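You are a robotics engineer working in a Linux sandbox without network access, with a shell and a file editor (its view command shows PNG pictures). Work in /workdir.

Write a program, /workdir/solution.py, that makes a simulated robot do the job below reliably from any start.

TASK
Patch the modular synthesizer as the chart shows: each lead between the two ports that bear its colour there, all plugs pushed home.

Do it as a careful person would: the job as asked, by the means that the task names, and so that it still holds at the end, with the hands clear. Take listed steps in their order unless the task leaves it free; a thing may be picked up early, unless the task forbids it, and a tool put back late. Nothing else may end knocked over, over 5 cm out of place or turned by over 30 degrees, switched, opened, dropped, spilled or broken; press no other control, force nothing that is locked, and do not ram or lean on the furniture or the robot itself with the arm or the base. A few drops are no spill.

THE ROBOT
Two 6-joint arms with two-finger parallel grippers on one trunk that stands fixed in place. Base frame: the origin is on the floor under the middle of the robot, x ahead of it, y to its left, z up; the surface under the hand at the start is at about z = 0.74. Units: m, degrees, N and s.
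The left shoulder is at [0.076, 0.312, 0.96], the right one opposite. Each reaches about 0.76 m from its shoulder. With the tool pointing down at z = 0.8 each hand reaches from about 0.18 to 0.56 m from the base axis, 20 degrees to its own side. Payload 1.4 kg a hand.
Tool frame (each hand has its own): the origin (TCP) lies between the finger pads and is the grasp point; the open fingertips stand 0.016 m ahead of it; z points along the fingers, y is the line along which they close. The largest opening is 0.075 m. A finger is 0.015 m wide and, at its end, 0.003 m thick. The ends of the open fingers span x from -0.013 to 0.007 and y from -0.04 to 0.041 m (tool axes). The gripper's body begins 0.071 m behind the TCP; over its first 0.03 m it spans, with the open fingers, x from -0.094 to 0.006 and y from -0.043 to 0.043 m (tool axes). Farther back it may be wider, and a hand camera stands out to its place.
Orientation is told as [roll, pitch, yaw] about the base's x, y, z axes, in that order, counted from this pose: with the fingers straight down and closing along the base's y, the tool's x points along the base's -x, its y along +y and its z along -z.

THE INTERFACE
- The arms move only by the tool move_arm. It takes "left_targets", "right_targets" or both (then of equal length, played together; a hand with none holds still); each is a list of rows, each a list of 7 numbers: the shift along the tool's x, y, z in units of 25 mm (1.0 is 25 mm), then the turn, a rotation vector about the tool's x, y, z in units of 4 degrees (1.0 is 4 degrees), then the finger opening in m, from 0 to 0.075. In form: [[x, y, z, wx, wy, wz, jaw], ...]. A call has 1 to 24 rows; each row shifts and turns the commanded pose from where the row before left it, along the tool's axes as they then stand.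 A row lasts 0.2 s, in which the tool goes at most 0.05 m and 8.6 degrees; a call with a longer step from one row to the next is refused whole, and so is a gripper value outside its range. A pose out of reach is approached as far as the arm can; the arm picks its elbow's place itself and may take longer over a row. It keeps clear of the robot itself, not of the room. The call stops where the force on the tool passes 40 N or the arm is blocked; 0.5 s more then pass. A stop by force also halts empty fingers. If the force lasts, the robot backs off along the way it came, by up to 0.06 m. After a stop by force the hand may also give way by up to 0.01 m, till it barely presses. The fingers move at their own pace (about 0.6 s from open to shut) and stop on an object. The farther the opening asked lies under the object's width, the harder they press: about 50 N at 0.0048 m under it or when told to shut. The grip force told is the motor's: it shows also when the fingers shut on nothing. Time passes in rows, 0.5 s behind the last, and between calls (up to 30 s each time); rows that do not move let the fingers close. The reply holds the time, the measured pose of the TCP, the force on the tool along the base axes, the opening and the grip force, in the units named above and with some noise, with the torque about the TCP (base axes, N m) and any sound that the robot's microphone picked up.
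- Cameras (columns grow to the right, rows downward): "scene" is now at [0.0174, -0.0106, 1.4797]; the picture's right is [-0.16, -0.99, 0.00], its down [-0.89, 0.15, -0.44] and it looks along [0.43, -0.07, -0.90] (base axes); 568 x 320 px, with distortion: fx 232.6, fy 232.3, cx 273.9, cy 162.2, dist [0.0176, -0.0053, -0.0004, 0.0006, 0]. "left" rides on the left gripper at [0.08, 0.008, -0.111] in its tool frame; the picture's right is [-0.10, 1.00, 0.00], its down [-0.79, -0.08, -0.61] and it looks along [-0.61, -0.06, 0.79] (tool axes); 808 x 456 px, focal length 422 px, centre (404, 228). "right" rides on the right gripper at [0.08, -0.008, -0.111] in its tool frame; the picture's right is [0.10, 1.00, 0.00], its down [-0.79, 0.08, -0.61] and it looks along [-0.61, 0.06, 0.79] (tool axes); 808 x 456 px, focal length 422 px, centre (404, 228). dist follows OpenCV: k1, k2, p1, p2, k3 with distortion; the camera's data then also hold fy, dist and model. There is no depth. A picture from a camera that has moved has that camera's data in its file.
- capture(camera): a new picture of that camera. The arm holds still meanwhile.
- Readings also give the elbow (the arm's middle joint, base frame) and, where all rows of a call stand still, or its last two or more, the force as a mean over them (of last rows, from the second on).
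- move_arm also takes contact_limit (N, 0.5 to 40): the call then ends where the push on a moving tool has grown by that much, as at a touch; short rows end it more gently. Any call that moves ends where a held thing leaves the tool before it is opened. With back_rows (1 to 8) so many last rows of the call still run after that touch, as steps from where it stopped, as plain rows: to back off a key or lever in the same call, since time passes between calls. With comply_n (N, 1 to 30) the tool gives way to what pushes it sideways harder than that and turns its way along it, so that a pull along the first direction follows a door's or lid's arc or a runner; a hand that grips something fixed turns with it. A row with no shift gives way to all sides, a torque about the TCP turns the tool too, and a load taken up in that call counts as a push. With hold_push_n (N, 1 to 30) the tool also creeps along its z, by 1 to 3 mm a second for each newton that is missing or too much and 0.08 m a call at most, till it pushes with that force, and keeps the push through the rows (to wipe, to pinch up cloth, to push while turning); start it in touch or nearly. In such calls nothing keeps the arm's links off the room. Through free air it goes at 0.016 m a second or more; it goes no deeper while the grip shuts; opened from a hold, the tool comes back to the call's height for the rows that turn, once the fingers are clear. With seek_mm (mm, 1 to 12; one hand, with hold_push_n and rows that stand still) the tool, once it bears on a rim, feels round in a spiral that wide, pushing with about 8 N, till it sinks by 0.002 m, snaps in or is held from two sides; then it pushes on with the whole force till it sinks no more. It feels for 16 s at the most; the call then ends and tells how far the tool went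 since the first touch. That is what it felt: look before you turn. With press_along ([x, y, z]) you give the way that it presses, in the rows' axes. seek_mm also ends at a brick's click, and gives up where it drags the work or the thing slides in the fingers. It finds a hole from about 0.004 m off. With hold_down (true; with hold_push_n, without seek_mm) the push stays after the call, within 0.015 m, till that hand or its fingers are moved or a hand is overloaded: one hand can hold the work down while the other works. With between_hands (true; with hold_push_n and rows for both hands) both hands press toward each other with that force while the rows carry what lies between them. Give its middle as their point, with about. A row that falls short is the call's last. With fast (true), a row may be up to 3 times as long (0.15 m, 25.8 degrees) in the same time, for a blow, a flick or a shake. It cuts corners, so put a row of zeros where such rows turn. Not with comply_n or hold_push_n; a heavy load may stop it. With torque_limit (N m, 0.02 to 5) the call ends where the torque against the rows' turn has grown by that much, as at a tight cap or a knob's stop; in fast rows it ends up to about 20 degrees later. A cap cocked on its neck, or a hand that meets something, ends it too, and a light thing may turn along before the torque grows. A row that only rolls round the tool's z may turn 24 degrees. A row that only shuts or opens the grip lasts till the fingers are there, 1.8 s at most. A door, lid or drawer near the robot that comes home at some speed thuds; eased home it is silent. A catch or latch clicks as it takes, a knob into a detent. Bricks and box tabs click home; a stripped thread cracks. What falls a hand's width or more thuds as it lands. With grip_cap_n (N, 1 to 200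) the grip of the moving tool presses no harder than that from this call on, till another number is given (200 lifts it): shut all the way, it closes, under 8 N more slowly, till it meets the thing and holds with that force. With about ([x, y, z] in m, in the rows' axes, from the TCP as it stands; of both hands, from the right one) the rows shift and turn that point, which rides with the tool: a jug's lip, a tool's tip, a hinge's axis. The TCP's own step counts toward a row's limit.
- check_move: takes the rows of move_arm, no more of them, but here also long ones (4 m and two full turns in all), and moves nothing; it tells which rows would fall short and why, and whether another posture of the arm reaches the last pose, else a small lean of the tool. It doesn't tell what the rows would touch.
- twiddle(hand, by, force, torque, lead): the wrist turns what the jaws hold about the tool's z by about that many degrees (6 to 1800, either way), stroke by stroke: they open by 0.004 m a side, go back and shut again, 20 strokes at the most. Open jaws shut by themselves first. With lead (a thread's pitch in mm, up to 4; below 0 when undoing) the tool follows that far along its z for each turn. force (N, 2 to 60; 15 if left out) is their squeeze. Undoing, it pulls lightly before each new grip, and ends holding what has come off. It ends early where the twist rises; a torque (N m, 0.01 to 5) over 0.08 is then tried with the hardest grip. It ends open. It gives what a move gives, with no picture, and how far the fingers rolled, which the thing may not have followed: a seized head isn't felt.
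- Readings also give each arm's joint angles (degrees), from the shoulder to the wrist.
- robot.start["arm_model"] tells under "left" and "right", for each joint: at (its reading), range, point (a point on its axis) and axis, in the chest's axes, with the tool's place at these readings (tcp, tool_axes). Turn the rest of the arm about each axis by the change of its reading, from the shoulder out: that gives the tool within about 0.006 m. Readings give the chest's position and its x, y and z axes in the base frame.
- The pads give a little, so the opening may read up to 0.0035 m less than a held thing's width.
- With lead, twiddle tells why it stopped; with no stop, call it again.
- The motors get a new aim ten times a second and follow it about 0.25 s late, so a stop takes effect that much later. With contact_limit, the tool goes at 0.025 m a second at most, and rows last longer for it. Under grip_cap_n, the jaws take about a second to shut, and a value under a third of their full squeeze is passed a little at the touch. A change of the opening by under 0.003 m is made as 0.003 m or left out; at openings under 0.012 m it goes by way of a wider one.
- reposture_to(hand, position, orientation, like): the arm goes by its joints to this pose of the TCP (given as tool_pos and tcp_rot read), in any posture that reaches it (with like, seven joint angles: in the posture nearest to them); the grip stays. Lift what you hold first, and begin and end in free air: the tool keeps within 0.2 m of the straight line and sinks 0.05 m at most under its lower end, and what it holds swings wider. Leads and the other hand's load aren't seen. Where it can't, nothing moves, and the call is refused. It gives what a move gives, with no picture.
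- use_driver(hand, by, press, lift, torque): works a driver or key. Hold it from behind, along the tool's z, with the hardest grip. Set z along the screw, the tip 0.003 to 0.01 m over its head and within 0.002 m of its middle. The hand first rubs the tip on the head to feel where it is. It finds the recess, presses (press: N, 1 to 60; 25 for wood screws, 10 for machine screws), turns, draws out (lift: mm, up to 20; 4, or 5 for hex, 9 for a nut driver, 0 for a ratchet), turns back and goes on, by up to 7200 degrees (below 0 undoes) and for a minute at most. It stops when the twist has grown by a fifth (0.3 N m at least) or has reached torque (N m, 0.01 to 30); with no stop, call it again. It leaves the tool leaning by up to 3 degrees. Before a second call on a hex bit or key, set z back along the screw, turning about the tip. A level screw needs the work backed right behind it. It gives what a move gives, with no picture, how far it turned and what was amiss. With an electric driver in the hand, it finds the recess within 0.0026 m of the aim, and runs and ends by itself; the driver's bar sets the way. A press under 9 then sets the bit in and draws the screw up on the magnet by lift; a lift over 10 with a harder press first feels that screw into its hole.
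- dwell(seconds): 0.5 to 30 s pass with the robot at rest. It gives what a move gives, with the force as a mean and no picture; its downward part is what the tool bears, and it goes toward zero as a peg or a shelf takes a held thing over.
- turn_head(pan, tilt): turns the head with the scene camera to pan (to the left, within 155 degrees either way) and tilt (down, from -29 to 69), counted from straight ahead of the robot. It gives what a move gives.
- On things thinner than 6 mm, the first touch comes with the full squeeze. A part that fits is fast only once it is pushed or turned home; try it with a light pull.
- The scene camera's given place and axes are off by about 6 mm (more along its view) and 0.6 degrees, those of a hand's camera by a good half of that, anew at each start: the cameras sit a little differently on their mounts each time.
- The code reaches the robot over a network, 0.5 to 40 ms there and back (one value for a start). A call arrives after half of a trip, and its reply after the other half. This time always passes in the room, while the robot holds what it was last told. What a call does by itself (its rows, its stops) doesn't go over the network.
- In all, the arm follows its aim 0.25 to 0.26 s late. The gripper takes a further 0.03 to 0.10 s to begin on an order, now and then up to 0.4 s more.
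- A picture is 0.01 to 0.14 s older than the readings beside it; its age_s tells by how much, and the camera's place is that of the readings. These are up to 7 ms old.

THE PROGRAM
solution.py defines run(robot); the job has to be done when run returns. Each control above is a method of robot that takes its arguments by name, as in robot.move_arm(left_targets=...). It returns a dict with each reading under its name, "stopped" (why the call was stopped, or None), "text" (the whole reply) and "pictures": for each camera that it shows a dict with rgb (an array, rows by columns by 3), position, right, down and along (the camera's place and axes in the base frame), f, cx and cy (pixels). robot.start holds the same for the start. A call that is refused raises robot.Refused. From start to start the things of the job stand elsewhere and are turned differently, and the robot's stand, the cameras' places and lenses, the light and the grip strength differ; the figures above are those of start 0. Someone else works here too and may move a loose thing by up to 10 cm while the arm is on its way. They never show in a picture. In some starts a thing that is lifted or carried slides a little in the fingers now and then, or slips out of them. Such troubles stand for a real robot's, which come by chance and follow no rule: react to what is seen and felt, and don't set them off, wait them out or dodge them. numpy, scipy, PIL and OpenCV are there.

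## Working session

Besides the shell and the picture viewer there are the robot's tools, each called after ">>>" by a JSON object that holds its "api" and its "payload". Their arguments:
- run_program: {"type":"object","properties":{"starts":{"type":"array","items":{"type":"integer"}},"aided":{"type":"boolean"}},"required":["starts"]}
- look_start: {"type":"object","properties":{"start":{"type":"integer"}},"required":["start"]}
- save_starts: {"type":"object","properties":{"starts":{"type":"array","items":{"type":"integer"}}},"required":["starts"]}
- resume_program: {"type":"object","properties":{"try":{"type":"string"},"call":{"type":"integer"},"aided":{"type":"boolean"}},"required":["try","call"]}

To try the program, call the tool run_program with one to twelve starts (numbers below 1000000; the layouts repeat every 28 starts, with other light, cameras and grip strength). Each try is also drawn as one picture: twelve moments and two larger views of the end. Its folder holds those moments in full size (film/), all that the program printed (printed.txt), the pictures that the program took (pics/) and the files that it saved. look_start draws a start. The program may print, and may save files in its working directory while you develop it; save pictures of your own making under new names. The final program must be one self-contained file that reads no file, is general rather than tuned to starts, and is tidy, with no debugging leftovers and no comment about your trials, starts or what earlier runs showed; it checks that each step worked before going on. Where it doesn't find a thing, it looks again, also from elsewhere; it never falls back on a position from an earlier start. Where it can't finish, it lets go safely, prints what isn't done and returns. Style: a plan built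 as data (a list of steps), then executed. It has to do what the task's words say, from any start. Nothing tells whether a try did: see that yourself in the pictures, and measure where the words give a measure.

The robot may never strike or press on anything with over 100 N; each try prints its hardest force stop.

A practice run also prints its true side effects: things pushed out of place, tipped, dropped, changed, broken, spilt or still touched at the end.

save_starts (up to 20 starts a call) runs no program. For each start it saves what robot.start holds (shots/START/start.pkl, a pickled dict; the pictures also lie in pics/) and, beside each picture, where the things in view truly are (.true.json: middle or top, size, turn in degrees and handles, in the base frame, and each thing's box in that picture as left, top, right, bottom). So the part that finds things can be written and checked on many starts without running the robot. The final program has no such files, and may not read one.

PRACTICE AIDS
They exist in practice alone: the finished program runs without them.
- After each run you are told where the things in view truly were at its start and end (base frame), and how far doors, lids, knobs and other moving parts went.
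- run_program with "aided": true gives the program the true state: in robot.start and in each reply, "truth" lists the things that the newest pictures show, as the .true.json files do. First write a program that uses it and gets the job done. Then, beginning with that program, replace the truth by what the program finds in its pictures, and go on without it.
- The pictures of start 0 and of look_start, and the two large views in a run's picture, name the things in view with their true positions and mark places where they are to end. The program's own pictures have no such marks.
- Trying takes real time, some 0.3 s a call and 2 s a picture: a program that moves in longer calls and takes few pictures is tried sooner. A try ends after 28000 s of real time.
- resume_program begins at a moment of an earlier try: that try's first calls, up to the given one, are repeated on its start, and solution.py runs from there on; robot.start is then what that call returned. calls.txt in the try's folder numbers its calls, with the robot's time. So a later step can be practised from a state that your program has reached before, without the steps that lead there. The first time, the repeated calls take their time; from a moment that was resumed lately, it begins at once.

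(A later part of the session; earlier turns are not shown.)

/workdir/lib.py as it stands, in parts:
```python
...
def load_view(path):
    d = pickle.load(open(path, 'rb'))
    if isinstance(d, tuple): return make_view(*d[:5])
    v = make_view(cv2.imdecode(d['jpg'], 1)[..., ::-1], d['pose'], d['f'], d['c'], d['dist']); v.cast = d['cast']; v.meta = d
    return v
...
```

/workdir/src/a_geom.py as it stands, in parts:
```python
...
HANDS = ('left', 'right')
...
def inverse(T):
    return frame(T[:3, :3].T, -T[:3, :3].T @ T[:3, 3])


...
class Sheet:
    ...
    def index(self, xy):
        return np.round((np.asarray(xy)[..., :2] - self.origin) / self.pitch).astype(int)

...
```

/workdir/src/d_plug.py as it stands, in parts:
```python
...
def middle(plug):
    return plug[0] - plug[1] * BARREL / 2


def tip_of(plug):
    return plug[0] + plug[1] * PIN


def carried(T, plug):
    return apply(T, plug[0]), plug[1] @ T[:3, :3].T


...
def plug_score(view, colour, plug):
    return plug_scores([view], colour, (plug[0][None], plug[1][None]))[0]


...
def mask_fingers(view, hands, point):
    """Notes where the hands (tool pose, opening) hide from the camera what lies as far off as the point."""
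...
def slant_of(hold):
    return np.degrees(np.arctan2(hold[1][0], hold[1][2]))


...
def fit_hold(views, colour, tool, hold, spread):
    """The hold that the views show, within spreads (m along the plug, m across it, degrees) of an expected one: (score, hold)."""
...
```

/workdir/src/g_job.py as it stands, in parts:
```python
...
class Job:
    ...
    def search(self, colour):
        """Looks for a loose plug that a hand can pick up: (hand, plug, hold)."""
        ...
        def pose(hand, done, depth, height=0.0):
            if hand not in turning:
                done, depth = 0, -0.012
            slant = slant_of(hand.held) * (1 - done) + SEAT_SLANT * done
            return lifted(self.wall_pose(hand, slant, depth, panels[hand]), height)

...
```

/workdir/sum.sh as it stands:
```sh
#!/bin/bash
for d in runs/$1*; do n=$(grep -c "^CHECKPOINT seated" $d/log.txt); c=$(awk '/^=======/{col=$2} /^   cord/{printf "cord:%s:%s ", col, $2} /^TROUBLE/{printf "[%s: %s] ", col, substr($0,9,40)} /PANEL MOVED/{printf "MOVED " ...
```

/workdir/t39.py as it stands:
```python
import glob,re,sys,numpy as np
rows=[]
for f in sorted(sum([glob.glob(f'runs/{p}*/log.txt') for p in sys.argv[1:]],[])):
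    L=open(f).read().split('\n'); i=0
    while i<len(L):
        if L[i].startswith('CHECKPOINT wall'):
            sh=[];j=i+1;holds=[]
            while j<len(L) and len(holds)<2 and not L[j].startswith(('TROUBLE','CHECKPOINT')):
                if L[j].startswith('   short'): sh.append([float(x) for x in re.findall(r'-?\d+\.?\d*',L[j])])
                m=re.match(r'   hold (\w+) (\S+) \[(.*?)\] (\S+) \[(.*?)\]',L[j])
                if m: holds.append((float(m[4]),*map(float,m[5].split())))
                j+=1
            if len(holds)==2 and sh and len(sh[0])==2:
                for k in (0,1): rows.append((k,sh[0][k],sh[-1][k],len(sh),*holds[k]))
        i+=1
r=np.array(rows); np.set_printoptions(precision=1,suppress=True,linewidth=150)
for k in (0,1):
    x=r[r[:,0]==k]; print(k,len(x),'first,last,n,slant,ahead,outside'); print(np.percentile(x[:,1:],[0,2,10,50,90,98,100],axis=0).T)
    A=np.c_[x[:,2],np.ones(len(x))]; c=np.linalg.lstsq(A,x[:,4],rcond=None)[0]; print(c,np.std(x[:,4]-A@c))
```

```bash
cd /workdir && cat src/a_geom.py src/c_arm.py; cat t21.py t38.py lib.py
```

```text
from collections import namedtuple

import numpy as np
import cv2
from scipy.interpolate import interp1d
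from scipy.optimize import least_squares
from scipy.spatial.transform import Rotation

cv2.setNumThreads(1)

HANDS = ('left', 'right')
UP = np.array([0.0, 0.0, 1.0])


# ---------------------------------------------------------------- geometry

def unit(v):
    return v / np.sqrt(np.einsum('...i,...i', v, v) + 1e-20)[..., None]


def turn(rotvec):
    return cv2.Rodrigues(np.asarray(rotvec, float))[0]


def rotvec(R):
    return Rotation.from_matrix(R).as_rotvec()


def frame(R=None, p=(0, 0, 0)):
    T = np.eye(4)
    T[:3, :3] = np.eye(3) if R is None else R
    T[:3, 3] = p
    return T


def inverse(T):
    return frame(T[:3, :3].T, -T[:3, :3].T @ T[:3, 3])


def apply(T, points):
    return np.asarray(points, float) @ T[:3, :3].T + T[:3, 3]


def nudge(x):
    """The small motion given by a shift and a rotation vector."""
    return frame(turn(x[3:6]), x[:3])


def gap(A, B):
    """Distance (m) and angle (degrees) between two poses."""
    return (np.linalg.norm(A[:3, 3] - B[:3, 3]),
            np.degrees(np.linalg.norm(rotvec(A[:3, :3].T @ B[:3, :3]))))


def tool_axes(roll, pitch, yaw):
    angles = Rotation.from_euler('xyz', [roll, pitch, yaw], degrees=True)
    return angles.as_matrix() @ np.diag([-1.0, 1.0, -1.0])


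def tool_pose(reply, hand):
    return frame(tool_axes(*reply[hand + '_tcp_rot']), reply[hand + '_tool_pos'])


class View:
    """A picture with its camera; pose is the best estimate of where the camera truly was."""

    def __init__(self, picture):
        self.rgb = np.ascontiguousarray(picture['rgb'])
        self.gray = cv2.cvtColor(self.rgb, cv2.COLOR_RGB2GRAY).astype(np.float32)
        axes = np.array([picture['right'], picture['down'], picture['along']]).T
        self.told = frame(Rotation.from_matrix(axes).as_matrix(), picture['position'])
        self.pose = self.told.copy()
        self.f = np.array([picture['f'], picture.get('fy', picture['f'])], float)
        self.c = np.array([picture['cx'], picture['cy']], float) - 0.5
        self.dist = np.array(picture['dist'], float) if 'dist' in picture else None
        self.size = np.array(self.gray.shape[::-1])
        self.cast, self.maps = np.array([0.03, 0.08], np.float32), {}
        self.free = self.frame_mask()       # 0 where something hides what is looked for

    def frame_mask(self):
        return np.pad(np.ones(self.size[::-1] - 4, np.float32), 2)

    def pixels(self, local):
        """Pixels of points given in the camera's frame."""
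        xy = local[..., :2] / np.maximum(local[..., 2:], 1e-3)
        if self.dist is not None:
            k1, k2, p1, p2, k3 = self.dist
            xy = np.clip(xy, -2, 2)
            x, y = xy[..., 0], xy[..., 1]
            r2 = x * x + y * y
            k = 1 + r2 * (k1 + r2 * (k2 + r2 * k3))
            xy = np.stack([x * k + 2 * p1 * x * y + p2 * (r2 + 2 * x * x),
                           y * k + p1 * (r2 + 2 * y * y) + 2 * p2 * x * y], -1)
        return xy * self.f + self.c

    def project(self, points):
        return self.pixels(apply(inverse(self.pose), points))

    def inside(self, uv, margin=0):
        return np.all((uv >= margin) & (uv <= self.size - 1 - margin), -1)

    def rays(self, uv):
        xy = (np.asarray(uv, float) - self.c) / self.f
        return np.concatenate([xy, np.ones_like(xy[..., :1])], -1) @ self.pose[:3, :3].T

    def on_level(self, uv, z):
        rays = self.rays(uv)
        return self.pose[:3, 3] + rays * (z - self.pose[2, 3]) / rays[..., 2:]


def sample(image, uv):
    """Bilinear values of an image at pixel places of any shape."""
    flat = np.asarray(uv, np.float32).reshape(-1, 2)
    n = len(flat)
    grid = np.zeros((-(-n // 1024) * 1024, 2), np.float32)
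    grid[:n] = flat
    out = cv2.remap(image, grid.reshape(-1, 1024, 2), None, cv2.INTER_LINEAR, borderMode=cv2.BORDER_REPLICATE)
    return out.reshape((-1,) + image.shape[2:])[:n].reshape(np.shape(uv)[:-1] + image.shape[2:])


class Sheet:
    """A raster on a plane: rows run along the plane's x, columns along its y."""

    def __init__(self, x0, x1, y0, y1, pitch):
        self.origin, self.pitch = np.array([x0, y0]), pitch
        x, y = np.meshgrid(np.arange(x0, x1, pitch), np.arange(y0, y1, pitch), indexing='ij')
        self.points = np.stack([x, y, 0 * x], -1).astype(np.float32)

    def index(self, xy):
        return np.round((np.asarray(xy)[..., :2] - self.origin) / self.pitch).astype(int)

    def place(self, index):
        return self.origin + np.asarray(index) * self.pitch

    def draw(self, view, image, plane_in_camera):
        """The image as it falls on the plane, and where it does."""
        local = apply(plane_in_camera, self.points)
        uv = view.pixels(local).astype(np.float32)
        seen = view.inside(uv) & (local[..., 2] > 0.02)
        return cv2.remap(image, uv, None, cv2.INTER_LINEAR, borderMode=cv2.BORDER_REPLICATE), seen


# ---------------------------------------------------------------- the arms' true geometry

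FINGER_TIP = np.array([0.006, 0.0013, 0.016])      # the corner that the camera sees, beyond half the opening
LINK_MASSES = (1.0, 1.0, 0.45, 0.4, 0.9)
SAG_PER_NM = np.radians([0, 0.05, 0.05, 0.3, 0.6, 0])


class Linkage:
    """One arm's joints. The true angles differ from the read ones by offsets and by sag."""

    def __init__(self, start, hand):
        model = start['arm_model'][hand]
        chest = frame(np.array(start['chest axes']).T, start['chest position'])
        self.used = [i for i, axis in enumerate(model['axis']) if np.linalg.norm(axis) > 0.5]
        self.rest = np.radians(model['at'])[self.used]
        self.limits = np.radians(model['range'])[self.used]
        self.pivots = apply(chest, np.array(model['point'])[self.used])
        self.axes = np.array([unit(chest[:3, :3] @ model['axis'][i]) for i in self.used])
        axes = Rotation.from_matrix(np.array(model['tool_axes']).T).as_matrix()
        self.tool = chest @ frame(axes, model['tcp'])
        self.camera = inverse(tool_pose(start, hand)) @ View(start['pictures'][hand]).told
        self.offsets, self.mount, self.base = np.zeros((3, 6))

    def seat(self):
        """How the whole arm truly stands off its told place."""
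        return frame(p=self.pivots[0]) @ nudge(self.base) @ frame(p=-self.pivots[0])

    def chain(self, q, seat=np.eye(4)):
        R, t, pivots, axes = seat[:3, :3], seat[:3, 3], [], []
        for pivot, axis, angle in zip(self.pivots, self.axes, q - self.rest):
            pivots.append(R @ pivot + t)
            axes.append(R @ axis)
            R = R @ turn(axis * angle)
            t = pivots[-1] - R @ pivot
        return frame(R, t) @ self.tool, np.array(pivots), np.array(axes)

    def sag(self, q):
        tool, pivots, axes = self.chain(q)
        centres = np.array([(pivots[1] + pivots[2]) / 2, (pivots[2] + pivots[3]) / 2, pivots[3], pivots[4],
                            apply(tool, (-0.04, 0, -0.1))])
        weights = np.outer(LINK_MASSES, -9.8 * UP)
        borne = np.array([2, 3, 3, 4, 6])[None] > np.arange(6)[:, None]
        moments = np.cross(centres[None] - pivots[:, None], weights[None]) * borne[..., None]
        return SAG_PER_NM * np.einsum('jmk,jk->j', moments, axes)

    def solve(self, pose, q):
        """Joint angles near q for a tool pose, whether or not they are in range; None if there are none."""
        for _ in range(40):
            tool, pivots, axes = self.chain(q)
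            error = np.r_[pose[:3, 3] - tool[:3, 3], 0.2 * rotvec(pose[:3, :3] @ tool[:3, :3].T)]
            if np.abs(error).max() < 2e-5:
                return q
            J = np.vstack([np.cross(axes, tool[:3, 3] - pivots).T, 0.2 * axes.T])
            step = np.linalg.solve(J.T @ J + 1e-6 * np.eye(6), J.T @ error)
            q = np.clip(q + step * min(1, 0.5 / np.abs(step).max()), self.limits[:, 0] - 0.5, self.limits[:, 1] + 0.5)
        return None

    def angles_for(self, true_pose, q):
        """The angles that are read when the tool truly has this pose."""
        pose = inverse(self.seat()) @ true_pose
        for seed in (q, *(np.r_[q[:5], roll] for roll in (0, -1.5, 1.5))):
            found = self.solve(pose, seed)
            if found is not None:
                return found - self.offsets - self.sag(found)
        return None

    def true_pose(self, q):
        return self.chain(q + self.offsets + self.sag(q), self.seat())[0]

    def camera_in_tool(self):
        return self.camera @ nudge(self.mount)

    def slack(self, q):
        """Degrees left to the nearest joint limit."""
        if q is None:
            return -90.0
        return np.degrees(np.minimum(q - self.limits[:, 0], self.limits[:, 1] - q).min())


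def find_finger_tips(views, camera, opening):
    """The pixels of both open fingertips, from pictures of one hand with different backgrounds."""
    lightest = np.max([v.rgb.max(2) / np.percentile(v.gray, 80) for v in views], 0).astype(np.float32)
    tips = []
    for side in (-1, 1):
        corner = (FINGER_TIP + (0, opening / 2, 0)) * (1, side, 1)
        expected = views[0].pixels(apply(inverse(camera), corner))
        grid = np.stack(np.meshgrid(np.arange(-32, 32, 0.25), np.arange(-30, 55, 0.25)), -1) + expected
        patch = sample(lightest, grid)
        dark = (patch < (np.percentile(patch[-60:], 15) + np.percentile(patch[:60], 30)) / 2).astype(np.uint8)
        _, labels = cv2.connectedComponents(dark)
        finger = labels == np.bincount(labels[-1], weights=dark[-1]).argmax()
        top = np.flatnonzero(finger.sum(1) >= 8)[0]
        cap = np.flatnonzero(finger[top + 10])
        if top < 4 or not 8 < len(cap) < 60:
            return None
        tips.append((corner, np.array([grid[0, cap, 0].mean(), grid[top, 0, 1]])))
    return tips


def twist_columns(points, pivots, axes):
    """How points move per radian about each axis: shape (points, 3, axes)."""
    return np.cross(axes[None], points[:, None] - pivots[None]).transpose(0, 2, 1)


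def motion_columns(points, pose):
    """How points move with a small shift and turn along the axes of a pose: shape (points, 3, 6)."""
    shifts = np.broadcast_to(pose[:3, :3], (len(points), 3, 3))
    return np.concatenate([shifts, twist_columns(points, np.tile(pose[:3, 3], (3, 1)), pose[:3, :3].T)], 2)


class Calibration:
    """Fits the arms' joint offsets, seats and camera mounts, and the panel's pose, to all sightings of the panel."""
    ARM_SPREAD = np.r_[np.radians([0.4, 0.4, 0.4, 3, 3, 3]), [0.003] * 3, np.radians([0.3] * 3),
                       [0.002] * 3, np.radians([0.6] * 3)]
    PANEL_SPREAD = np.r_[0.008, 0.008, 0.0005, np.radians([0.1, 0.1, 2])]

    def __init__(self, linkages):
        self.linkages = linkages
        self.sightings, self.tips = [], {hand: [] for hand in HANDS}
        self.rough, self.x = [], np.zeros(36)

    def place_panel(self, pose):
        """The panel stands at a new place, about here."""
        yaw = np.arctan2(pose[1, 0], pose[0, 0])
        self.rough.append(frame(turn(UP * yaw), (*pose[:2, 3], PANEL_Z)))
        self.x = np.r_[self.x, np.zeros(6)]

    def panel(self, k=-1):
        return self.rough[k] @ nudge(self.x[36:].reshape(-1, 6)[k])

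    def add(self, hand, q, in_camera, places):
        values, vectors = np.linalg.eigh(np.cov(places[:, :2].T))
        spokes = np.c_[(vectors * np.sqrt(2 * np.abs(values))).T, [0, 0]]
        points = places.mean(0) + np.vstack([spokes, -spokes])
        self.sightings.append((hand, q + self.linkages[hand].sag(q), len(self.rough) - 1,
                               points, apply(in_camera, points)))

    def equations(self):
        """Weighted linear equations (A, b) for a correction of all unknowns."""
        for hand, q, k, points, seen in self.sightings:
            link, first = self.linkages[hand], 18 * HANDS.index(hand)
            tool, pivots, axes = link.chain(q + link.offsets, link.seat())
            camera = tool @ link.camera_in_tool()
            seen, due = apply(camera, seen), apply(self.panel(k), points)
            A = np.zeros((len(points), 3, len(self.x)))
            A[..., first:first + 18] = np.concatenate([twist_columns(seen, pivots, axes), motion_columns(seen, camera),
                                                       motion_columns(seen, frame(p=link.pivots[0]))], 2)
            A[..., 36 + 6 * k:42 + 6 * k] = -motion_columns(due, self.panel(k))
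            scale = np.hypot(0.001, np.std(due - seen))
            yield A.reshape(-1, len(self.x)) / scale, (due - seen).ravel() / scale
        for hand, tips in self.tips.items():
            camera, first = self.linkages[hand].camera_in_tool(), 18 * HANDS.index(hand) + 6
            for corner, ray in tips:
                local = apply(inverse(camera), corner)
                across = np.c_[np.eye(2), -ray] / 0.0002
                A = np.zeros((2, len(self.x)))
                A[:, first:first + 6] = across @ motion_columns(local[None], frame())[0]
                yield A, across @ local

    def fit(self, rounds=3):
        weights = 1 / np.r_[self.ARM_SPREAD, self.ARM_SPREAD, np.tile(self.PANEL_SPREAD, len(self.rough))]
        for _ in range(rounds):
            As, bs = zip((np.diag(weights), -self.x * weights), *self.equations())
            A = np.vstack(As)
            self.x = self.x + np.linalg.solve(A.T @ A, A.T @ np.concatenate(bs))
            for hand, own in zip(HANDS, self.x[:36].reshape(2, 3, 6)):
                link = self.linkages[hand]
                link.offsets, link.mount, link.base = own
from lib import *
def job_from(path):
    r=Fake(); r.start=None
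    st=pickle.load(open(path,'rb')); r.start=st['start']
    return restore(r,path)
if __name__=='__main__':
    job=job_from('runs/041_start42018/ck_179_trouble.pkl')
    print(job.panel[:3,3], np.degrees(np.arctan2(job.panel[1,0],job.panel[0,0])))
    for h in job.hands:
        print(h.name,np.degrees(h.link.offsets),np.degrees(h.link.limits).round().tolist())
        for done,depth,height in ((0,-.012,.11),(0,-.008,.02),(0,-.008,0),(1,.008,0),(1,-.01,.12)):
            sl=slant_of(h.held)*(1-done)+SEAT_SLANT*done
            p=lifted(job.wall_pose(h,sl,depth,job.panel),height); q=h.link.angles_for(p,h.q)
            print(p[:3,3],None if q is None else np.degrees(q).round(1),h.link.slack(q))
from t34 import *
rocked=frame(turn(np.radians([0,-8,0])),(0,0,0.018))
for k,hand,port in ((15,L,(0,0)),(15,L,(0,2)),(15,R,(0,3)),(15,R,(1,4)),(15,L,(0,6)),(17,L,(0,1)),(20,L,(0,1)),(21,L,(0,6)),(21,L,(1,5)),(27,L,(0,6)),(21,R,(1,9)),(0,R,(1,2))):
    rig.calibration.place_panel(lay[k][0]); rig.chart=lay[k][1]; spot=apply(job.panel,PORTS[port])
    print(k,hand.name,port,spot[:2])
    for sl in (6,12,18,24,30):
        row=[]
        for hd in (20,35,50,65):
            p=gripping((spot+UP*.024,-UP),hold_at(sl),compass(-hd*hand.side)); r=[]
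            for x in (p@rocked,lifted(p,-0.03)):
                q=hand.angles(x,6); r.append('  X' if q is None else '%3d'%(rig.clearance({hand:q},True)*1000))
            row.append('/'.join(r))
        print('   ',sl,'   '.join(row))
import glob, pickle
src = ''.join(open(f).read() for f in sorted(glob.glob('/workdir/src/*.py'))) + open('/workdir/dev.py').read()
exec(src)
LOG = print
def KEEP(*a): pass
np.set_printoptions(precision=3, suppress=True, linewidth=170)
class Fake:
    Refused = Exception; start = None
def make_view(rgb, pose, f, c, dist):
    d = dict(rgb=rgb, right=pose[:3, 0], down=pose[:3, 1], along=pose[:3, 2], position=pose[:3, 3], f=f[0], fy=f[1], cx=c[0] + .5, cy=c[1] + .5)
    if dist is not None: d['dist'] = dist
    return View(d)
def load_view(path):
    d = pickle.load(open(path, 'rb'))
    if isinstance(d, tuple): return make_view(*d[:5])
    v = make_view(cv2.imdecode(d['jpg'], 1)[..., ::-1], d['pose'], d['f'], d['c'], d['dist']); v.cast = d['cast']; v.meta = d
    return v
def old_job(s):
    st = pickle.load(open(f'/workdir/runs/024_start{s}/ck_survey.pkl', 'rb')); r = Fake(); r.start = st['start']; job = Job(r); rig = job.rig; rig.reply = st['reply']
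    for h in rig.hands: h.link.__dict__.update(st['hands'][h.name][2]); h.commanded = h.told
    rig.calibration.__dict__.update(st['cal']); rig.panel.__dict__.update(st['panel'])
    v = load_view(f'/workdir/runs/024_start{s}/scene.pkl'); rig.chart = stood_on_table(find_chart(v)[1], v.pose[:3, 3])
    return job
```

```bash
cd /workdir && cat t34.py t36.py; python3 t38.py; python3 - <<'E'
import pickle, numpy as np
lay=pickle.load(open('/workdir/layouts.pkl','rb'))
for k in (lay if isinstance(lay,dict) else range(len(lay))):
    p=lay[k][0]; c=lay[k][1]
    print(k,np.round(p[:2,3],3),round(np.degrees(np.arctan2(p[1,0],p[0,0])),1),np.round(c[:2,3],3))
E
```

```text
from t21 import *
import sys, collections
LOG=lambda *a: None
job=job_from('runs/044_start31017/ck_473_over.pkl'); rig=job.rig; L,R=job.hands
lay=pickle.load(open('layouts.pkl','rb'))
leads={'red':((0,0),(1,2)),'orange':((1,0),(0,3)),'yellow':((0,2),(1,4)),'green':((0,1),(1,6)),'blue':((1,5),(0,7)),'purple':((0,4),(1,8)),'white':((0,6),(1,9))}
for h in job.hands: h.link.offsets=np.zeros(6); h.link.base=np.zeros(6)
def evalopt(hand,port,heading,w,slant=26):
    side,spot=hand.side,apply(job.panel,PORTS[port]); apart,ahead,bearing,roll,up=w
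    a=gripping((spot+UP*0.024,-UP),hold_at(slant),compass(-heading*side))
    b=frame(tool_axes(roll*side,-18,bearing*side),spot+(ahead,-apart*side,up))
    rocked=frame(turn(np.radians([0,-8,0])),(0,0,0.018))
    qs={hand:hand.angles(a@rocked,6),hand.other:hand.other.angles(b,6)}
    if any(q is None for q in qs.values()): return -1
    return rig.clearance(qs)
def seen(w):
    apart,ahead,bearing,roll,up=w
    b=frame(tool_axes(roll,-18,bearing),np.array((ahead,-apart,up))); c=apply(inverse(b@R.link.camera),(0,0,0.024))
    return (c[:2]/c[2]*422+(404,228)).round(), round(c[2],2)
if __name__=='__main__':
  W=eval(sys.argv[1])
  for w in W:
    res=[]
    for k in (0,2,5,9,15,16,17,18,21,27):
        rig.calibration.place_panel(lay[k][0]); rig.chart=lay[k][1]
        for ports in leads.values():
            for hand,port in zip(job.hands,ports):
                res.append([evalopt(hand,port,hd,w) for hd in (35,50)])
    res=np.array(res)
    print(w,seen(w),'ok35 %.2f'%(res[:,0]>=.018).mean(),'ok35|50 %.2f'%(res.max(1)>=.018).mean(),'unreach %.2f'%(res.max(1)<-.5).mean(),'min',np.sort(res.max(1)[res.max(1)>-.5])[:3])
from t34 import *
for k in range(28):
    rig.calibration.place_panel(lay[k][0]); rig.chart=lay[k][1]; out=[]
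    for ports in leads.values():
        for hand,port in zip(job.hands,ports):
            o=job.station(hand,hold_at(26),port); spot=apply(job.panel,PORTS[port])
            hd=abs(np.degrees(np.arctan2(-o[hand][1,0],-o[hand][0,0])))
            out.append('%d/%d'%(round(hd),round((o[hand.other][0,3]-spot[0])*1000)))
    print(k,lay[k][0][:2,3],' '.join(out))
15 left (0, 0) [0.252 0.134]
    6  25/ 21    25/ 21    29/ 21    34/ 21
    12  12/ 16    12/ 16    16/ 21    32/ 21
    18  -1/  3    -1/  3     2/  7    21/ 20
    24 -15/-10   -15/-10   -12/ -7    12/ 14
    30 -29/-25   -29/-25   -23/-22     7/  7
15 left (0, 2) [0.259 0.074]
    6  25/ 21    26/ 21    33/ 21    34/ 21
    12  12/ 16    12/ 17    19/ 21    34/ 21
    18   0/  3     0/  3     5/ 11    26/ 21
    24 -14/ -9   -14/-10    -7/ -3    18/ 20
    30 -29/-24   -29/-24   -17/-17    13/ 13
15 right (0, 3) [0.262 0.044]
    6  27/ 23    28/ 23    35/ 23    36/ 23
    12  14/ 18    14/ 19    21/ 23    36/ 23
    18   0/  5     0/  5     8/ 13    29/ 23
    24 -13/ -8   -13/ -8    -5/  0    21/ 22
    30 -27/-23   -28/-23   -14/-14    16/ 16
15 right (1, 4) [0.301 0.017]
    6  36/ 23    36/ 23    36/ 23    36/ 23
    12  23/ 23    32/ 23    36/ 23    36/ 23
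    18   8/ 14    19/ 23    36/ 23    36/ 23
    24  -6/ -1     7/ 10    29/ 22    28/ 22
    30 -17/-17     0/ -1    24/ 21    17/ 21
15 left (0, 6) [ 0.271 -0.047]
    6  27/ 23    31/ 23    36/ 23    36/ 23
    12  14/ 19    16/ 23    27/ 23    36/ 23
    18   1/  5     2/  7    14/ 20    36/ 23
    24 -13/ -8   -12/ -7     2/  6    30/ 22
    30 -27/-23   -27/-23    -5/ -5    23/ 21
17 left (0, 1) [0.28  0.104]
    6  28/ 21    33/ 21    34/ 21    34/ 21
    12  13/ 19    18/ 21    32/ 21    34/ 21
    18   0/  4     4/ 10    20/ 21    34/ 21
    24 -14/-10   -10/ -5     9/ 12    34/ 20
    30 -29/-24   -21/-20     3/  2    33/ 19
20 left (0, 1) [0.299 0.06 ]
    6  35/ 22    35/ 22    35/ 22    35/ 22
    12  21/ 22    31/ 22    35/ 22    35/ 22
    18   6/ 13    17/ 21    35/ 21    35/ 21
    24  -7/ -3     5/  9    28/ 21    34/ 21
    30 -18/-18    -1/ -2    23/ 20    34/ 20
21 left (0, 6) [ 0.348 -0.154]
    6  39/  X    39/  X    39/  X    39/  X
    12  39/ 26    39/ 26    39/ 26    39/ 26
    18  39/ 26    39/ 26    39/ 26    39/ 26
    24  36/ 25    39/ 25    39/ 25    39/ 25
    30  29/ 24    38/ 24    38/ 24    35/ 24
21 left (1, 5) [ 0.384 -0.123]
    6  39/  X    39/  X    39/  X    39/  X
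    12  39/ 26    39/ 26    39/ 26    39/ 26
    18  39/ 26    39/ 26    39/ 26    39/ 26
    24  38/ 25    38/ 25    38/ 25    26/ 25
    30  38/ 24    38/ 24    31/ 24    13/ 17
27 left (0, 6) [ 0.377 -0.093]
    6  38/ 26    38/ 26    38/ 26    38/ 26
    12  38/ 26    38/ 26    38/ 26    38/ 26
    18  38/ 25    38/ 25    38/ 25    38/ 25
    24  38/ 24    38/ 24    38/ 24    38/ 24
    30  37/ 23    37/ 23    37/ 23    29/ 23
21 right (1, 9) [ 0.384 -0.245]
    6  35/ 22    35/ 22    35/ 22    35/ 22
    12  35/ 22    35/ 22    35/ 22    35/ 22
    18  34/ 21    34/ 21    34/ 21    34/ 21
    24  34/ 21    34/ 21    34/ 21    34/ 21
    30  34/ 19    34/ 19    34/ 19    33/ 19
0 right (1, 2) [0.373 0.07 ]
    6  38/ 25    38/ 25    38/ 25    38/ 25
    12  38/ 25    38/ 25    38/ 25    38/ 25
    18  38/ 25    38/ 25    38/ 25    38/ 25
    24  37/ 24    37/ 24    32/ 24    23/ 24
    30  37/ 23    37/ 23    22/ 23     9/ 14
0 [ 0.33  -0.002] -6.0 [ 0.616 -0.005]
1 [ 0.366 -0.06 ] -3.0 [ 0.664 -0.057]
2 [ 0.343 -0.044] -3.0 [0.673 0.044]
3 [ 0.357 -0.059] -3.0 [ 0.624 -0.076]
4 [ 0.336 -0.054] 0.0 [ 0.664 -0.02 ]
5 [ 0.333 -0.061] -3.0 [ 0.634 -0.07 ]
6 [ 0.33  -0.055] -3.0 [ 0.641 -0.062]
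7 [ 0.348 -0.059] -3.0 [ 0.63  -0.077]
8 [ 0.354 -0.057] 0.0 [ 0.669 -0.053]
9 [ 0.374 -0.051] 6.0 [ 0.66  -0.046]
10 [ 0.354 -0.054] 0.0 [0.629 0.047]
11 [ 0.327 -0.037] -12.0 [0.636 0.051]
12 [ 0.352 -0.049] -6.0 [ 0.629 -0.028]
13 [ 0.33  -0.054] -9.0 [ 0.66 -0.04]
14 [ 0.357 -0.063] 0.0 [ 0.607 -0.039]
15 [ 0.267 -0.002] 6.0 [0.556 0.048]
16 [ 0.345 -0.107] -3.0 [ 0.651 -0.117]
17 [ 0.291 -0.002] 6.0 [ 0.617 -0.013]
18 [ 0.357 -0.04 ] -9.0 [0.651 0.011]
19 [ 0.342 -0.05 ] -3.0 [0.604 0.017]
20 [ 0.31  -0.045] 6.0 [ 0.643 -0.046]
21 [ 0.348 -0.108] 0.0 [ 0.634 -0.035]
22 [ 0.323 -0.039] 3.0 [ 0.639 -0.008]
23 [ 0.348 -0.039] 0.0 [0.632 0.017]
24 [ 0.361 -0.044] -6.0 [ 0.617 -0.047]
25 [ 0.342 -0.053] 3.0 [0.642 0.012]
26 [ 0.361 -0.042] -3.0 [ 0.63  -0.067]
27 [ 0.375 -0.048] 3.0 [0.603 0.004]
```

```bash
cd /workdir && ./sum.sh 048; ./sum.sh 044; ./sum.sh 041; ./sum.sh 040; python3 t39.py 048 044 | tail -80; du -sh runs; df -h . | tail -1
```

```text
048_start31017 seats=12 taken=8 wall=7 nose=0 [white: a pose is out of reach] [white: a pose is out of reach] [white: a pose is out of reach] [white: a pose is out of reach] [white: a pose is out of reach] [white: a pose is out of reach] [white: a pose is out of reach] [white: a move was stopped or fell short] [white: the hanging plug is not to be seen] [white: the hanging plug is not to be seen] [white: the hanging plug is not to be seen] [white: the hanging plug is not to be seen]  faults {} 0  Could not patch the white lead: a pose is out of reach.
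048_start400001 seats=15 taken=9 wall=10 nose=18 [white: a pose is out of reach] [white: a pose is out of reach] [white: a pose is out of reach] [white: a pose is out of reach] [white: a pose is out of reach] [white: a pose is out of reach] [white: a pose is out of reach] [white: the hanging plug is not to be seen] [white: the plug has slid in the fingers] [white: the plug has slid in the fingers] pop [white: a pose is out of reach]  faults {} 0 faults {} 0  Could not patch the white lead: a pose is out of reach.
048_start500011 seats=17 taken=10 wall=10 nose=57 cord:yellow:297 cord:green:198 cord:green:272 cord:blue:194 cord:blue:246 cord:purple:203 [white: the plug has slid in the fingers] pop [white: the plug has slid in the fingers] pop [white: the plug does not go home] pop  faults {} 0  
048_start500013 seats=10 taken=6 wall=5 nose=10 cord:green:152 cord:green:263 cord:blue:205 [purple: the hanging plug is not to be seen] [purple: the hanging plug is not to be seen] [purple: the hanging plug is not to be seen] [purple: the hanging plug is not to be seen] [purple: the hanging plug is not to be seen] [purple: the hanging plug is not to be seen] [purple: the hanging plug is not to be seen] [purple: there is no clear way]   Could not patch the purple lead: the hanging plug is not to be seen.
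Not patched: purple, white
048_start500017 seats=14 taken=7 wall=7 nose=2  faults {} 0  
048_start53019 seats=6 taken=8 wall=5 nose=2 cord:green:112 [green: the plug has slid in the fingers] [green: the plug has slid in the fingers] cord:green:60 [green: the plug has slid in the fingers] [green: the hanging plug is not to be seen] [green: the plug has slid in the fingers] [green: the plug has slid in the fingers] [green: the plug has slid in the fingers] [green: there is no clear way]   Could not patch the green lead: the plug has slid in the fingers.
Not patched: green, blue, purple, white
044_start300016 seats=14 taken=7 wall=8 nose=0  faults {} 0  
044_start31017 seats=12 taken=11 wall=8 nose=0 MOVED MOVED MOVED MOVED [yellow: the hanging plug does not keep still] [yellow: the hanging plug is not to be seen] [yellow: the hanging plug is not to be seen] [yellow: the hanging plug is not to be seen] [green: the hanging plug does not keep still] [green: the hanging plug is not to be seen] cord:blue:239 MOVED MOVED MOVED MOVED MOVED MOVED [white: the hanging plug is not to be seen] [white: the hanging plug is not to be seen] [white: the hanging plug is not to be seen] [white: the hanging plug is not to be seen] [white: the hanging plug is not to be seen] [white: the hanging plug is not to be seen]   
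044_start400001 seats=4 taken=9 wall=8 nose=0 MOVED MOVED MOVED [orange: the plugs cannot be got into a good hold] MOVED MOVED [orange: the hanging plug is not to be seen] [orange: the hanging plug is not to be seen] [orange: the hanging plug is not to be seen] [orange: the hanging plug is not to be seen] [orange: the hanging plug is not to be seen] [orange: the hanging plug is not to be seen] MOVED MOVED [green: the hanging plug is not to be seen] [green: the hanging plug is not to be seen] [green: the hanging plug is not to be seen] reach [green: the hanging plug does not keep still] reach reach [green: a move was stopped or fell short]   Could not patch the orange lead: the hanging plug is not to be seen.
044_start42018 seats=14 taken=7 wall=7 nose=0  faults {} 0  
044_start53019 seats=14 taken=7 wall=7 nose=0 cord:yellow:276 cord:green:117 cord:blue:122 cord:purple:84  faults {} 0  
044_start64020 seats=14 taken=7 wall=7 nose=1 [read: the chart cannot be read]  faults {} 0  
041_start108024 seats=16 taken=8 wall=9 nose=0 pop pop [check: a plug had come loose]  faults {(1, 2): None} faults {}  
041_start20016 seats=14 taken=7 wall=7 nose=0  faults {}  
041_start219025 seats=14 taken=7 wall=8 nose=0  faults {}  
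041_start31017 seats=0 taken=0 wall=0 nose=0 [gauge: a pose is out of reach] [gauge: a pose is out of reach] [gauge: a pose is out of reach]   Not done: gauge the left arm, because a pose is out of reach.
Not done either: read the chart, patch the red lead, patch the orange lead, patch the yellow lead, patch the green lead, patch the blue lead, patch the purple lead, patch the white lead, check that all plugs are home
041_start42018 seats=4 taken=4 wall=2 nose=0 [yellow: a pose is out of reach] [yellow: a pose is out of reach] [yellow: a pose is out of reach] [yellow: a pose is out of reach] [yellow: a pose is out of reach] [yellow: a pose is out of reach] [yellow: a pose is out of reach] [yellow: a pose is out of reach] [yellow: a pose is out of reach] [yellow: a pose is out of reach] [green: a pose is out of reach] [green: a pose is out of reach]   Not done: patch the yellow lead, because a pose is out of reach.
041_start53019 seats=14 taken=9 wall=10 nose=17 [green: the plug has slid in the fingers] [green: the hanging plug is not to be seen] cord:blue:248 cord:purple:128  faults {}  
041_start64020 seats=14 taken=7 wall=8 nose=0 pop pop [check: the hanging plug is not to be seen]  faults {(1, 2): None} faults {}  
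041_start75021 seats=14 taken=7 wall=8 nose=0  faults {}  
041_start86022 seats=14 taken=7 wall=8 nose=9 cord:orange:0 pop pop [check: the hanging plug is not to be seen]  faults {(1, 2): None} faults {}  
041_start97023 seats=14 taken=7 wall=7 nose=2  faults {}  
040_start1009 seats=14 taken=7 wall=7 nose=2  faults {}  
040_start1010 seats=14 taken=7 wall=8 nose=0  faults {}  
040_start1011 seats=14 taken=7 wall=9 nose=4 cord:red:0  faults {}  
040_start1012 seats=14 taken=7 wall=8 nose=1  faults {}  
040_start1014 seats=14 taken=7 wall=9 nose=0  faults {}  
040_start1015 seats=14 taken=7 wall=8 nose=0  faults {}  
0 76 first,last,n,slant,ahead,outside
[[-6.6 -4.2  0.   2.2  7.8  8.7  9.5]
 [-6.7 -4.4 -1.2 -0.3  0.8  1.2  2.9]
 [ 1.   1.5  2.   2.5  3.   3.   3. ]
 [ 5.2 14.  21.1 26.3 30.1 31.8 33.9]
 [ 7.8  9.  12.9 14.6 16.1 18.9 21.3]
 [-7.1 -6.8 -0.8  1.3  3.   4.9  8.3]]
[ 2.7 26.8] 2.932368724247893
1 76 first,last,n,slant,ahead,outside
[[-1.2 -0.8  0.9  4.7  8.8  9.8 10.3]
 [-3.2 -1.6 -1.1 -0.2  1.1  3.   4.3]
 [ 1.   1.5  2.   2.5  3.   3.   3. ]
 [19.2 21.2 22.5 26.6 30.2 31.9 32.8]
 [ 8.2  9.6 12.6 14.4 15.8 16.2 16.8]
 [-7.2 -4.1 -1.8  0.6  2.3  3.1  3.5]]
[ 1.  26.6] 2.6908232844324704
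7.5G	runs
/dev/vda        252G  9.0G   73G  12% /
```

```bash
cd /workdir && cat > t41.py <<'E'
from lib import *
import sys, re, os
LOG=lambda *a: None
rows=[]
for d in sorted(sum((glob.glob(f'runs/{p}*') for p in sys.argv[1:]),[])):
    for ck in sorted(glob.glob(d+'/ck_*_over.pkl'),key=lambda s:int(s.split('_')[-2])):
        n=int(ck.split('_')[-2]); st=pickle.load(open(ck,'rb'))
        fs=[f for k in (2,3,4) for f in sorted(glob.glob(f'{d}/v{n+k:04d}_seat_*'))]
        if len(fs)!=2: continue
        colour,name=re.search(r'seat_(\w+?)_(left|right)',fs[0]).groups(); i=HANDS.index(name)
        fs=sorted(fs,key=len); views=[load_view(f) for f in fs]
        m=views[0].meta; tools=[v.pose@inverse(c) for v,c in zip(views,m['cams'])]
        held=st['hands'][i][0]['held']
        for v in views: mask_fingers(v,[(t,w) for t,(_,w) in zip(tools,m['tools'])],middle(carried(tools[i],held)))
        out=[]
        for w in ((0.002,0.0012,4),(0.007,0.004,22)):
            s,h=fit_hold(views,colour,tools[i],held,w)
            out+=[s,plug_score(views[i],colour,carried(tools[i],h)),plug_score(views[1-i],colour,carried(tools[i],h)),np.linalg.norm(tip_of(h)-tip_of(held))*1000,slant_of(h)-slant_of(held)]
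        rows.append(out)
        if min(out[0]+.1,out[1])<=.48 or out[8]>3: print(d[5:],n,colour,name,np.round(out,2),flush=True)
rows=np.array(rows); print(len(rows)); print(np.percentile(rows,[0,5,25,50,75,95,100],axis=0))
E
time python3 t41.py 048 044
```

```text
044_start31017 141 orange left [ 0.59  0.44  0.68  2.69 -2.41  0.62  0.44  0.68  2.63 -2.1 ]
044_start31017 544 purple left [ 0.5   0.49  0.57  5.61 -3.44  0.57  0.49  0.58  5.58 -2.72]
044_start31017 559 purple right [0.58 0.62 0.57 4.69 0.34 0.64 0.62 0.57 4.69 0.23]
044_start53019 133 orange right [ 0.61  0.4   0.71  0.56 -0.27  0.62  0.41  0.72  0.47  1.41]
044_start53019 423 purple left [ 0.41  0.18  0.55  0.12 -0.07  0.41  0.18  0.55  0.1  -0.5 ]
044_start53019 499 white left [0.53 0.44 0.52 0.19 0.04 0.53 0.44 0.51 0.2  0.1 ]
048_start31017 306 green left [0.54 0.61 0.43 1.8  0.71 0.58 0.55 0.5  3.72 7.71]
048_start400001 319 green left [ 0.33  0.47  0.18  0.57 -0.47  0.33  0.47  0.18  0.67 -0.68]
048_start400001 728 white left [ 0.23  0.38  0.28  9.11 10.61  0.42  0.44  0.39 17.15 24.49]
048_start400001 748 white left [ 0.33  0.46  0.22  2.58 -3.89  0.36  0.45  0.25  3.78 -5.64]
048_start400001 770 white right [ 0.42  0.62  0.11  1.26  0.54  0.5   0.63  0.03  4.76 -1.71]
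048_start400001 780 white right [ 0.52  0.62  0.    0.28 -0.03  0.55  0.62  0.13  4.28 -1.01]
048_start400001 791 white right [ 0.41  0.56  0.02  3.94 -1.06  0.48  0.56  0.08  5.25 -2.19]
048_start400001 813 white left [ 0.47  0.48  0.37  0.19 -0.35  0.48  0.48  0.37  0.29 -0.56]
048_start500011 316 green left [0.36 0.52 0.21 2.15 2.12 0.38 0.53 0.2  2.53 1.8 ]
048_start500011 357 green left [ 0.4   0.57  0.2   1.37 -2.24  0.43  0.56  0.29  5.21 -4.63]
048_start500011 463 blue left [0.42 0.57 0.33 4.81 3.42 0.47 0.56 0.33 4.82 3.14]
048_start500011 659 white right [ 0.35  0.6   0.07  0.3   0.04  0.44  0.62  0.07 10.56 -2.79]
048_start500011 684 white right [ 0.37  0.54  0.07  7.25  6.29  0.49  0.56 -0.   17.53 19.54]
048_start500011 725 white right [ 0.32  0.5   0.12  0.38 -0.6   0.37  0.52  0.17  8.6  -4.1 ]
048_start500011 752 white right [ 0.43  0.59  0.04  5.66  4.95  0.51  0.6   0.02 11.84 10.71]
048_start500011 842 white right [ 0.35  0.58  0.11  0.28 -0.08  0.39  0.56  0.28  5.76  0.43]
048_start500011 859 white right [ 0.19  0.17  0.32  6.39 -5.5   0.28  0.26  0.37 15.44 -2.58]
048_start500011 875 white right [  0.16   0.34   0.17   5.02   3.03   0.28   0.21   0.38  26.3  -37.76]
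048_start500011 955 white right [ 0.42  0.61  0.24  2.62  1.59  0.46  0.61  0.26  3.23 -0.5 ]
048_start500013 176 orange right [0.54 0.46 0.5  0.3  0.38 0.54 0.46 0.5  0.57 0.8 ]
048_start500013 318 green left [0.61 0.43 0.68 0.21 1.71 0.63 0.45 0.68 0.23 2.64]
048_start500017 564 white right [0.41 0.47 0.28 0.13 0.2  0.42 0.47 0.29 0.22 1.24]
048_start53019 301 green left [ 0.3   0.52  0.07  0.63  0.74  0.39  0.52  0.28 11.99 -2.07]
048_start53019 339 green left [ 0.26  0.47  0.01  6.07 12.45  0.41  0.51  0.02 17.42 26.11]
048_start53019 359 green left [ 0.27  0.47  0.07  0.83  0.3   0.35  0.48  0.27 11.89 -2.92]
048_start53019 370 green left [ 0.33  0.56  0.12  1.94  4.88  0.46  0.57  0.32 10.83  2.09]
048_start53019 398 green left [ 0.3   0.46  0.01  0.74 -0.73  0.41  0.51  0.05 19.12 15.89]
048_start53019 531 green left [ 0.33  0.6   0.04  0.48  0.19  0.42  0.57  0.22  8.99 -4.13]
048_start53019 542 green left [ 0.32  0.57  0.03  0.7   1.2   0.4   0.57  0.21 10.43 -3.09]
048_start53019 553 green left [ 0.33  0.57  0.06  0.59  1.28  0.37  0.44  0.27 14.51 12.28]
170
[[  0.164   0.171   0.003   0.048  -5.495   0.278   0.179  -0.002   0.073 -37.761]
 [  0.322   0.456   0.067   0.105  -0.751   0.393   0.448   0.174   0.135  -2.762]
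 [  0.514   0.531   0.372   0.207  -0.031   0.532   0.536   0.374   0.271  -0.237]
 [  0.614   0.601   0.547   0.352   0.311   0.626   0.601   0.55    0.487   0.747]
 [  0.69    0.645   0.633   0.694   1.084   0.696   0.646   0.633   1.094   1.848]
 [  0.747   0.696   0.702   4.354   2.801   0.753   0.7     0.702  11.868   4.516]
 [  0.789   0.727   0.757   9.105  12.451   0.79    0.728   0.752  26.296  26.107]]
real	2m7.107s
user	2m4.873s
sys	0m1.304s
```

```bash
cd /workdir && cat show.py | head -30; python3 show.py 048_start53019 '030[3-5]_seat*,034[1-3]_seat*' 2 500 300 1; cp view/a.png view/b.png; python3 show.py 048_start500011 '066[1-3]_seat*,068[6-8]_seat*' 2 500 300 1
```

```text
import sys
from lib import *
# show.py RUN GLOB COLS W H SCALE : crops around the first plug
run,pat,cols,W,H,S=sys.argv[1],sys.argv[2],int(sys.argv[3]),int(sys.argv[4]),int(sys.argv[5]),float(sys.argv[6])
fs=sorted(sum([glob.glob(f'runs/{run}/v{p}*.pkl') for p in pat.split(',')],[]))
ims=[]
for f in fs:
    v=load_view(f); pl=v.meta['plugs']
    im=cv2.resize(v.rgb,None,fx=S,fy=S,interpolation=cv2.INTER_CUBIC if S>1 else cv2.INTER_AREA)
    if len(sys.argv)<8:
        for p in pl: draw_plug(v,p,im,S=S)
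    c=v.project(middle(pl[0])) if pl else v.size/2
    w,h=int(min(W,808)*S),int(min(H,456)*S)
    x=int(np.clip(c[0]*S-w/2,0,im.shape[1]-w)); y=int(np.clip(c[1]*S-h/2,0,im.shape[0]-h))
    im=im[y:y+h,x:x+w,::-1].copy(); cv2.putText(im,f.split('/')[-1][1:-4]+' '+f.split('/')[1][-3:],(4,14),0,.5,(255,255,255),1)
    ims.append(np.pad(im,((0,2),(0,2),(0,0))))
while len(ims)%cols: ims.append(0*ims[0])
cv2.imwrite('view/a.png',np.vstack([np.hstack(ims[i:i+cols]) for i in range(0,len(ims),cols)]))
```

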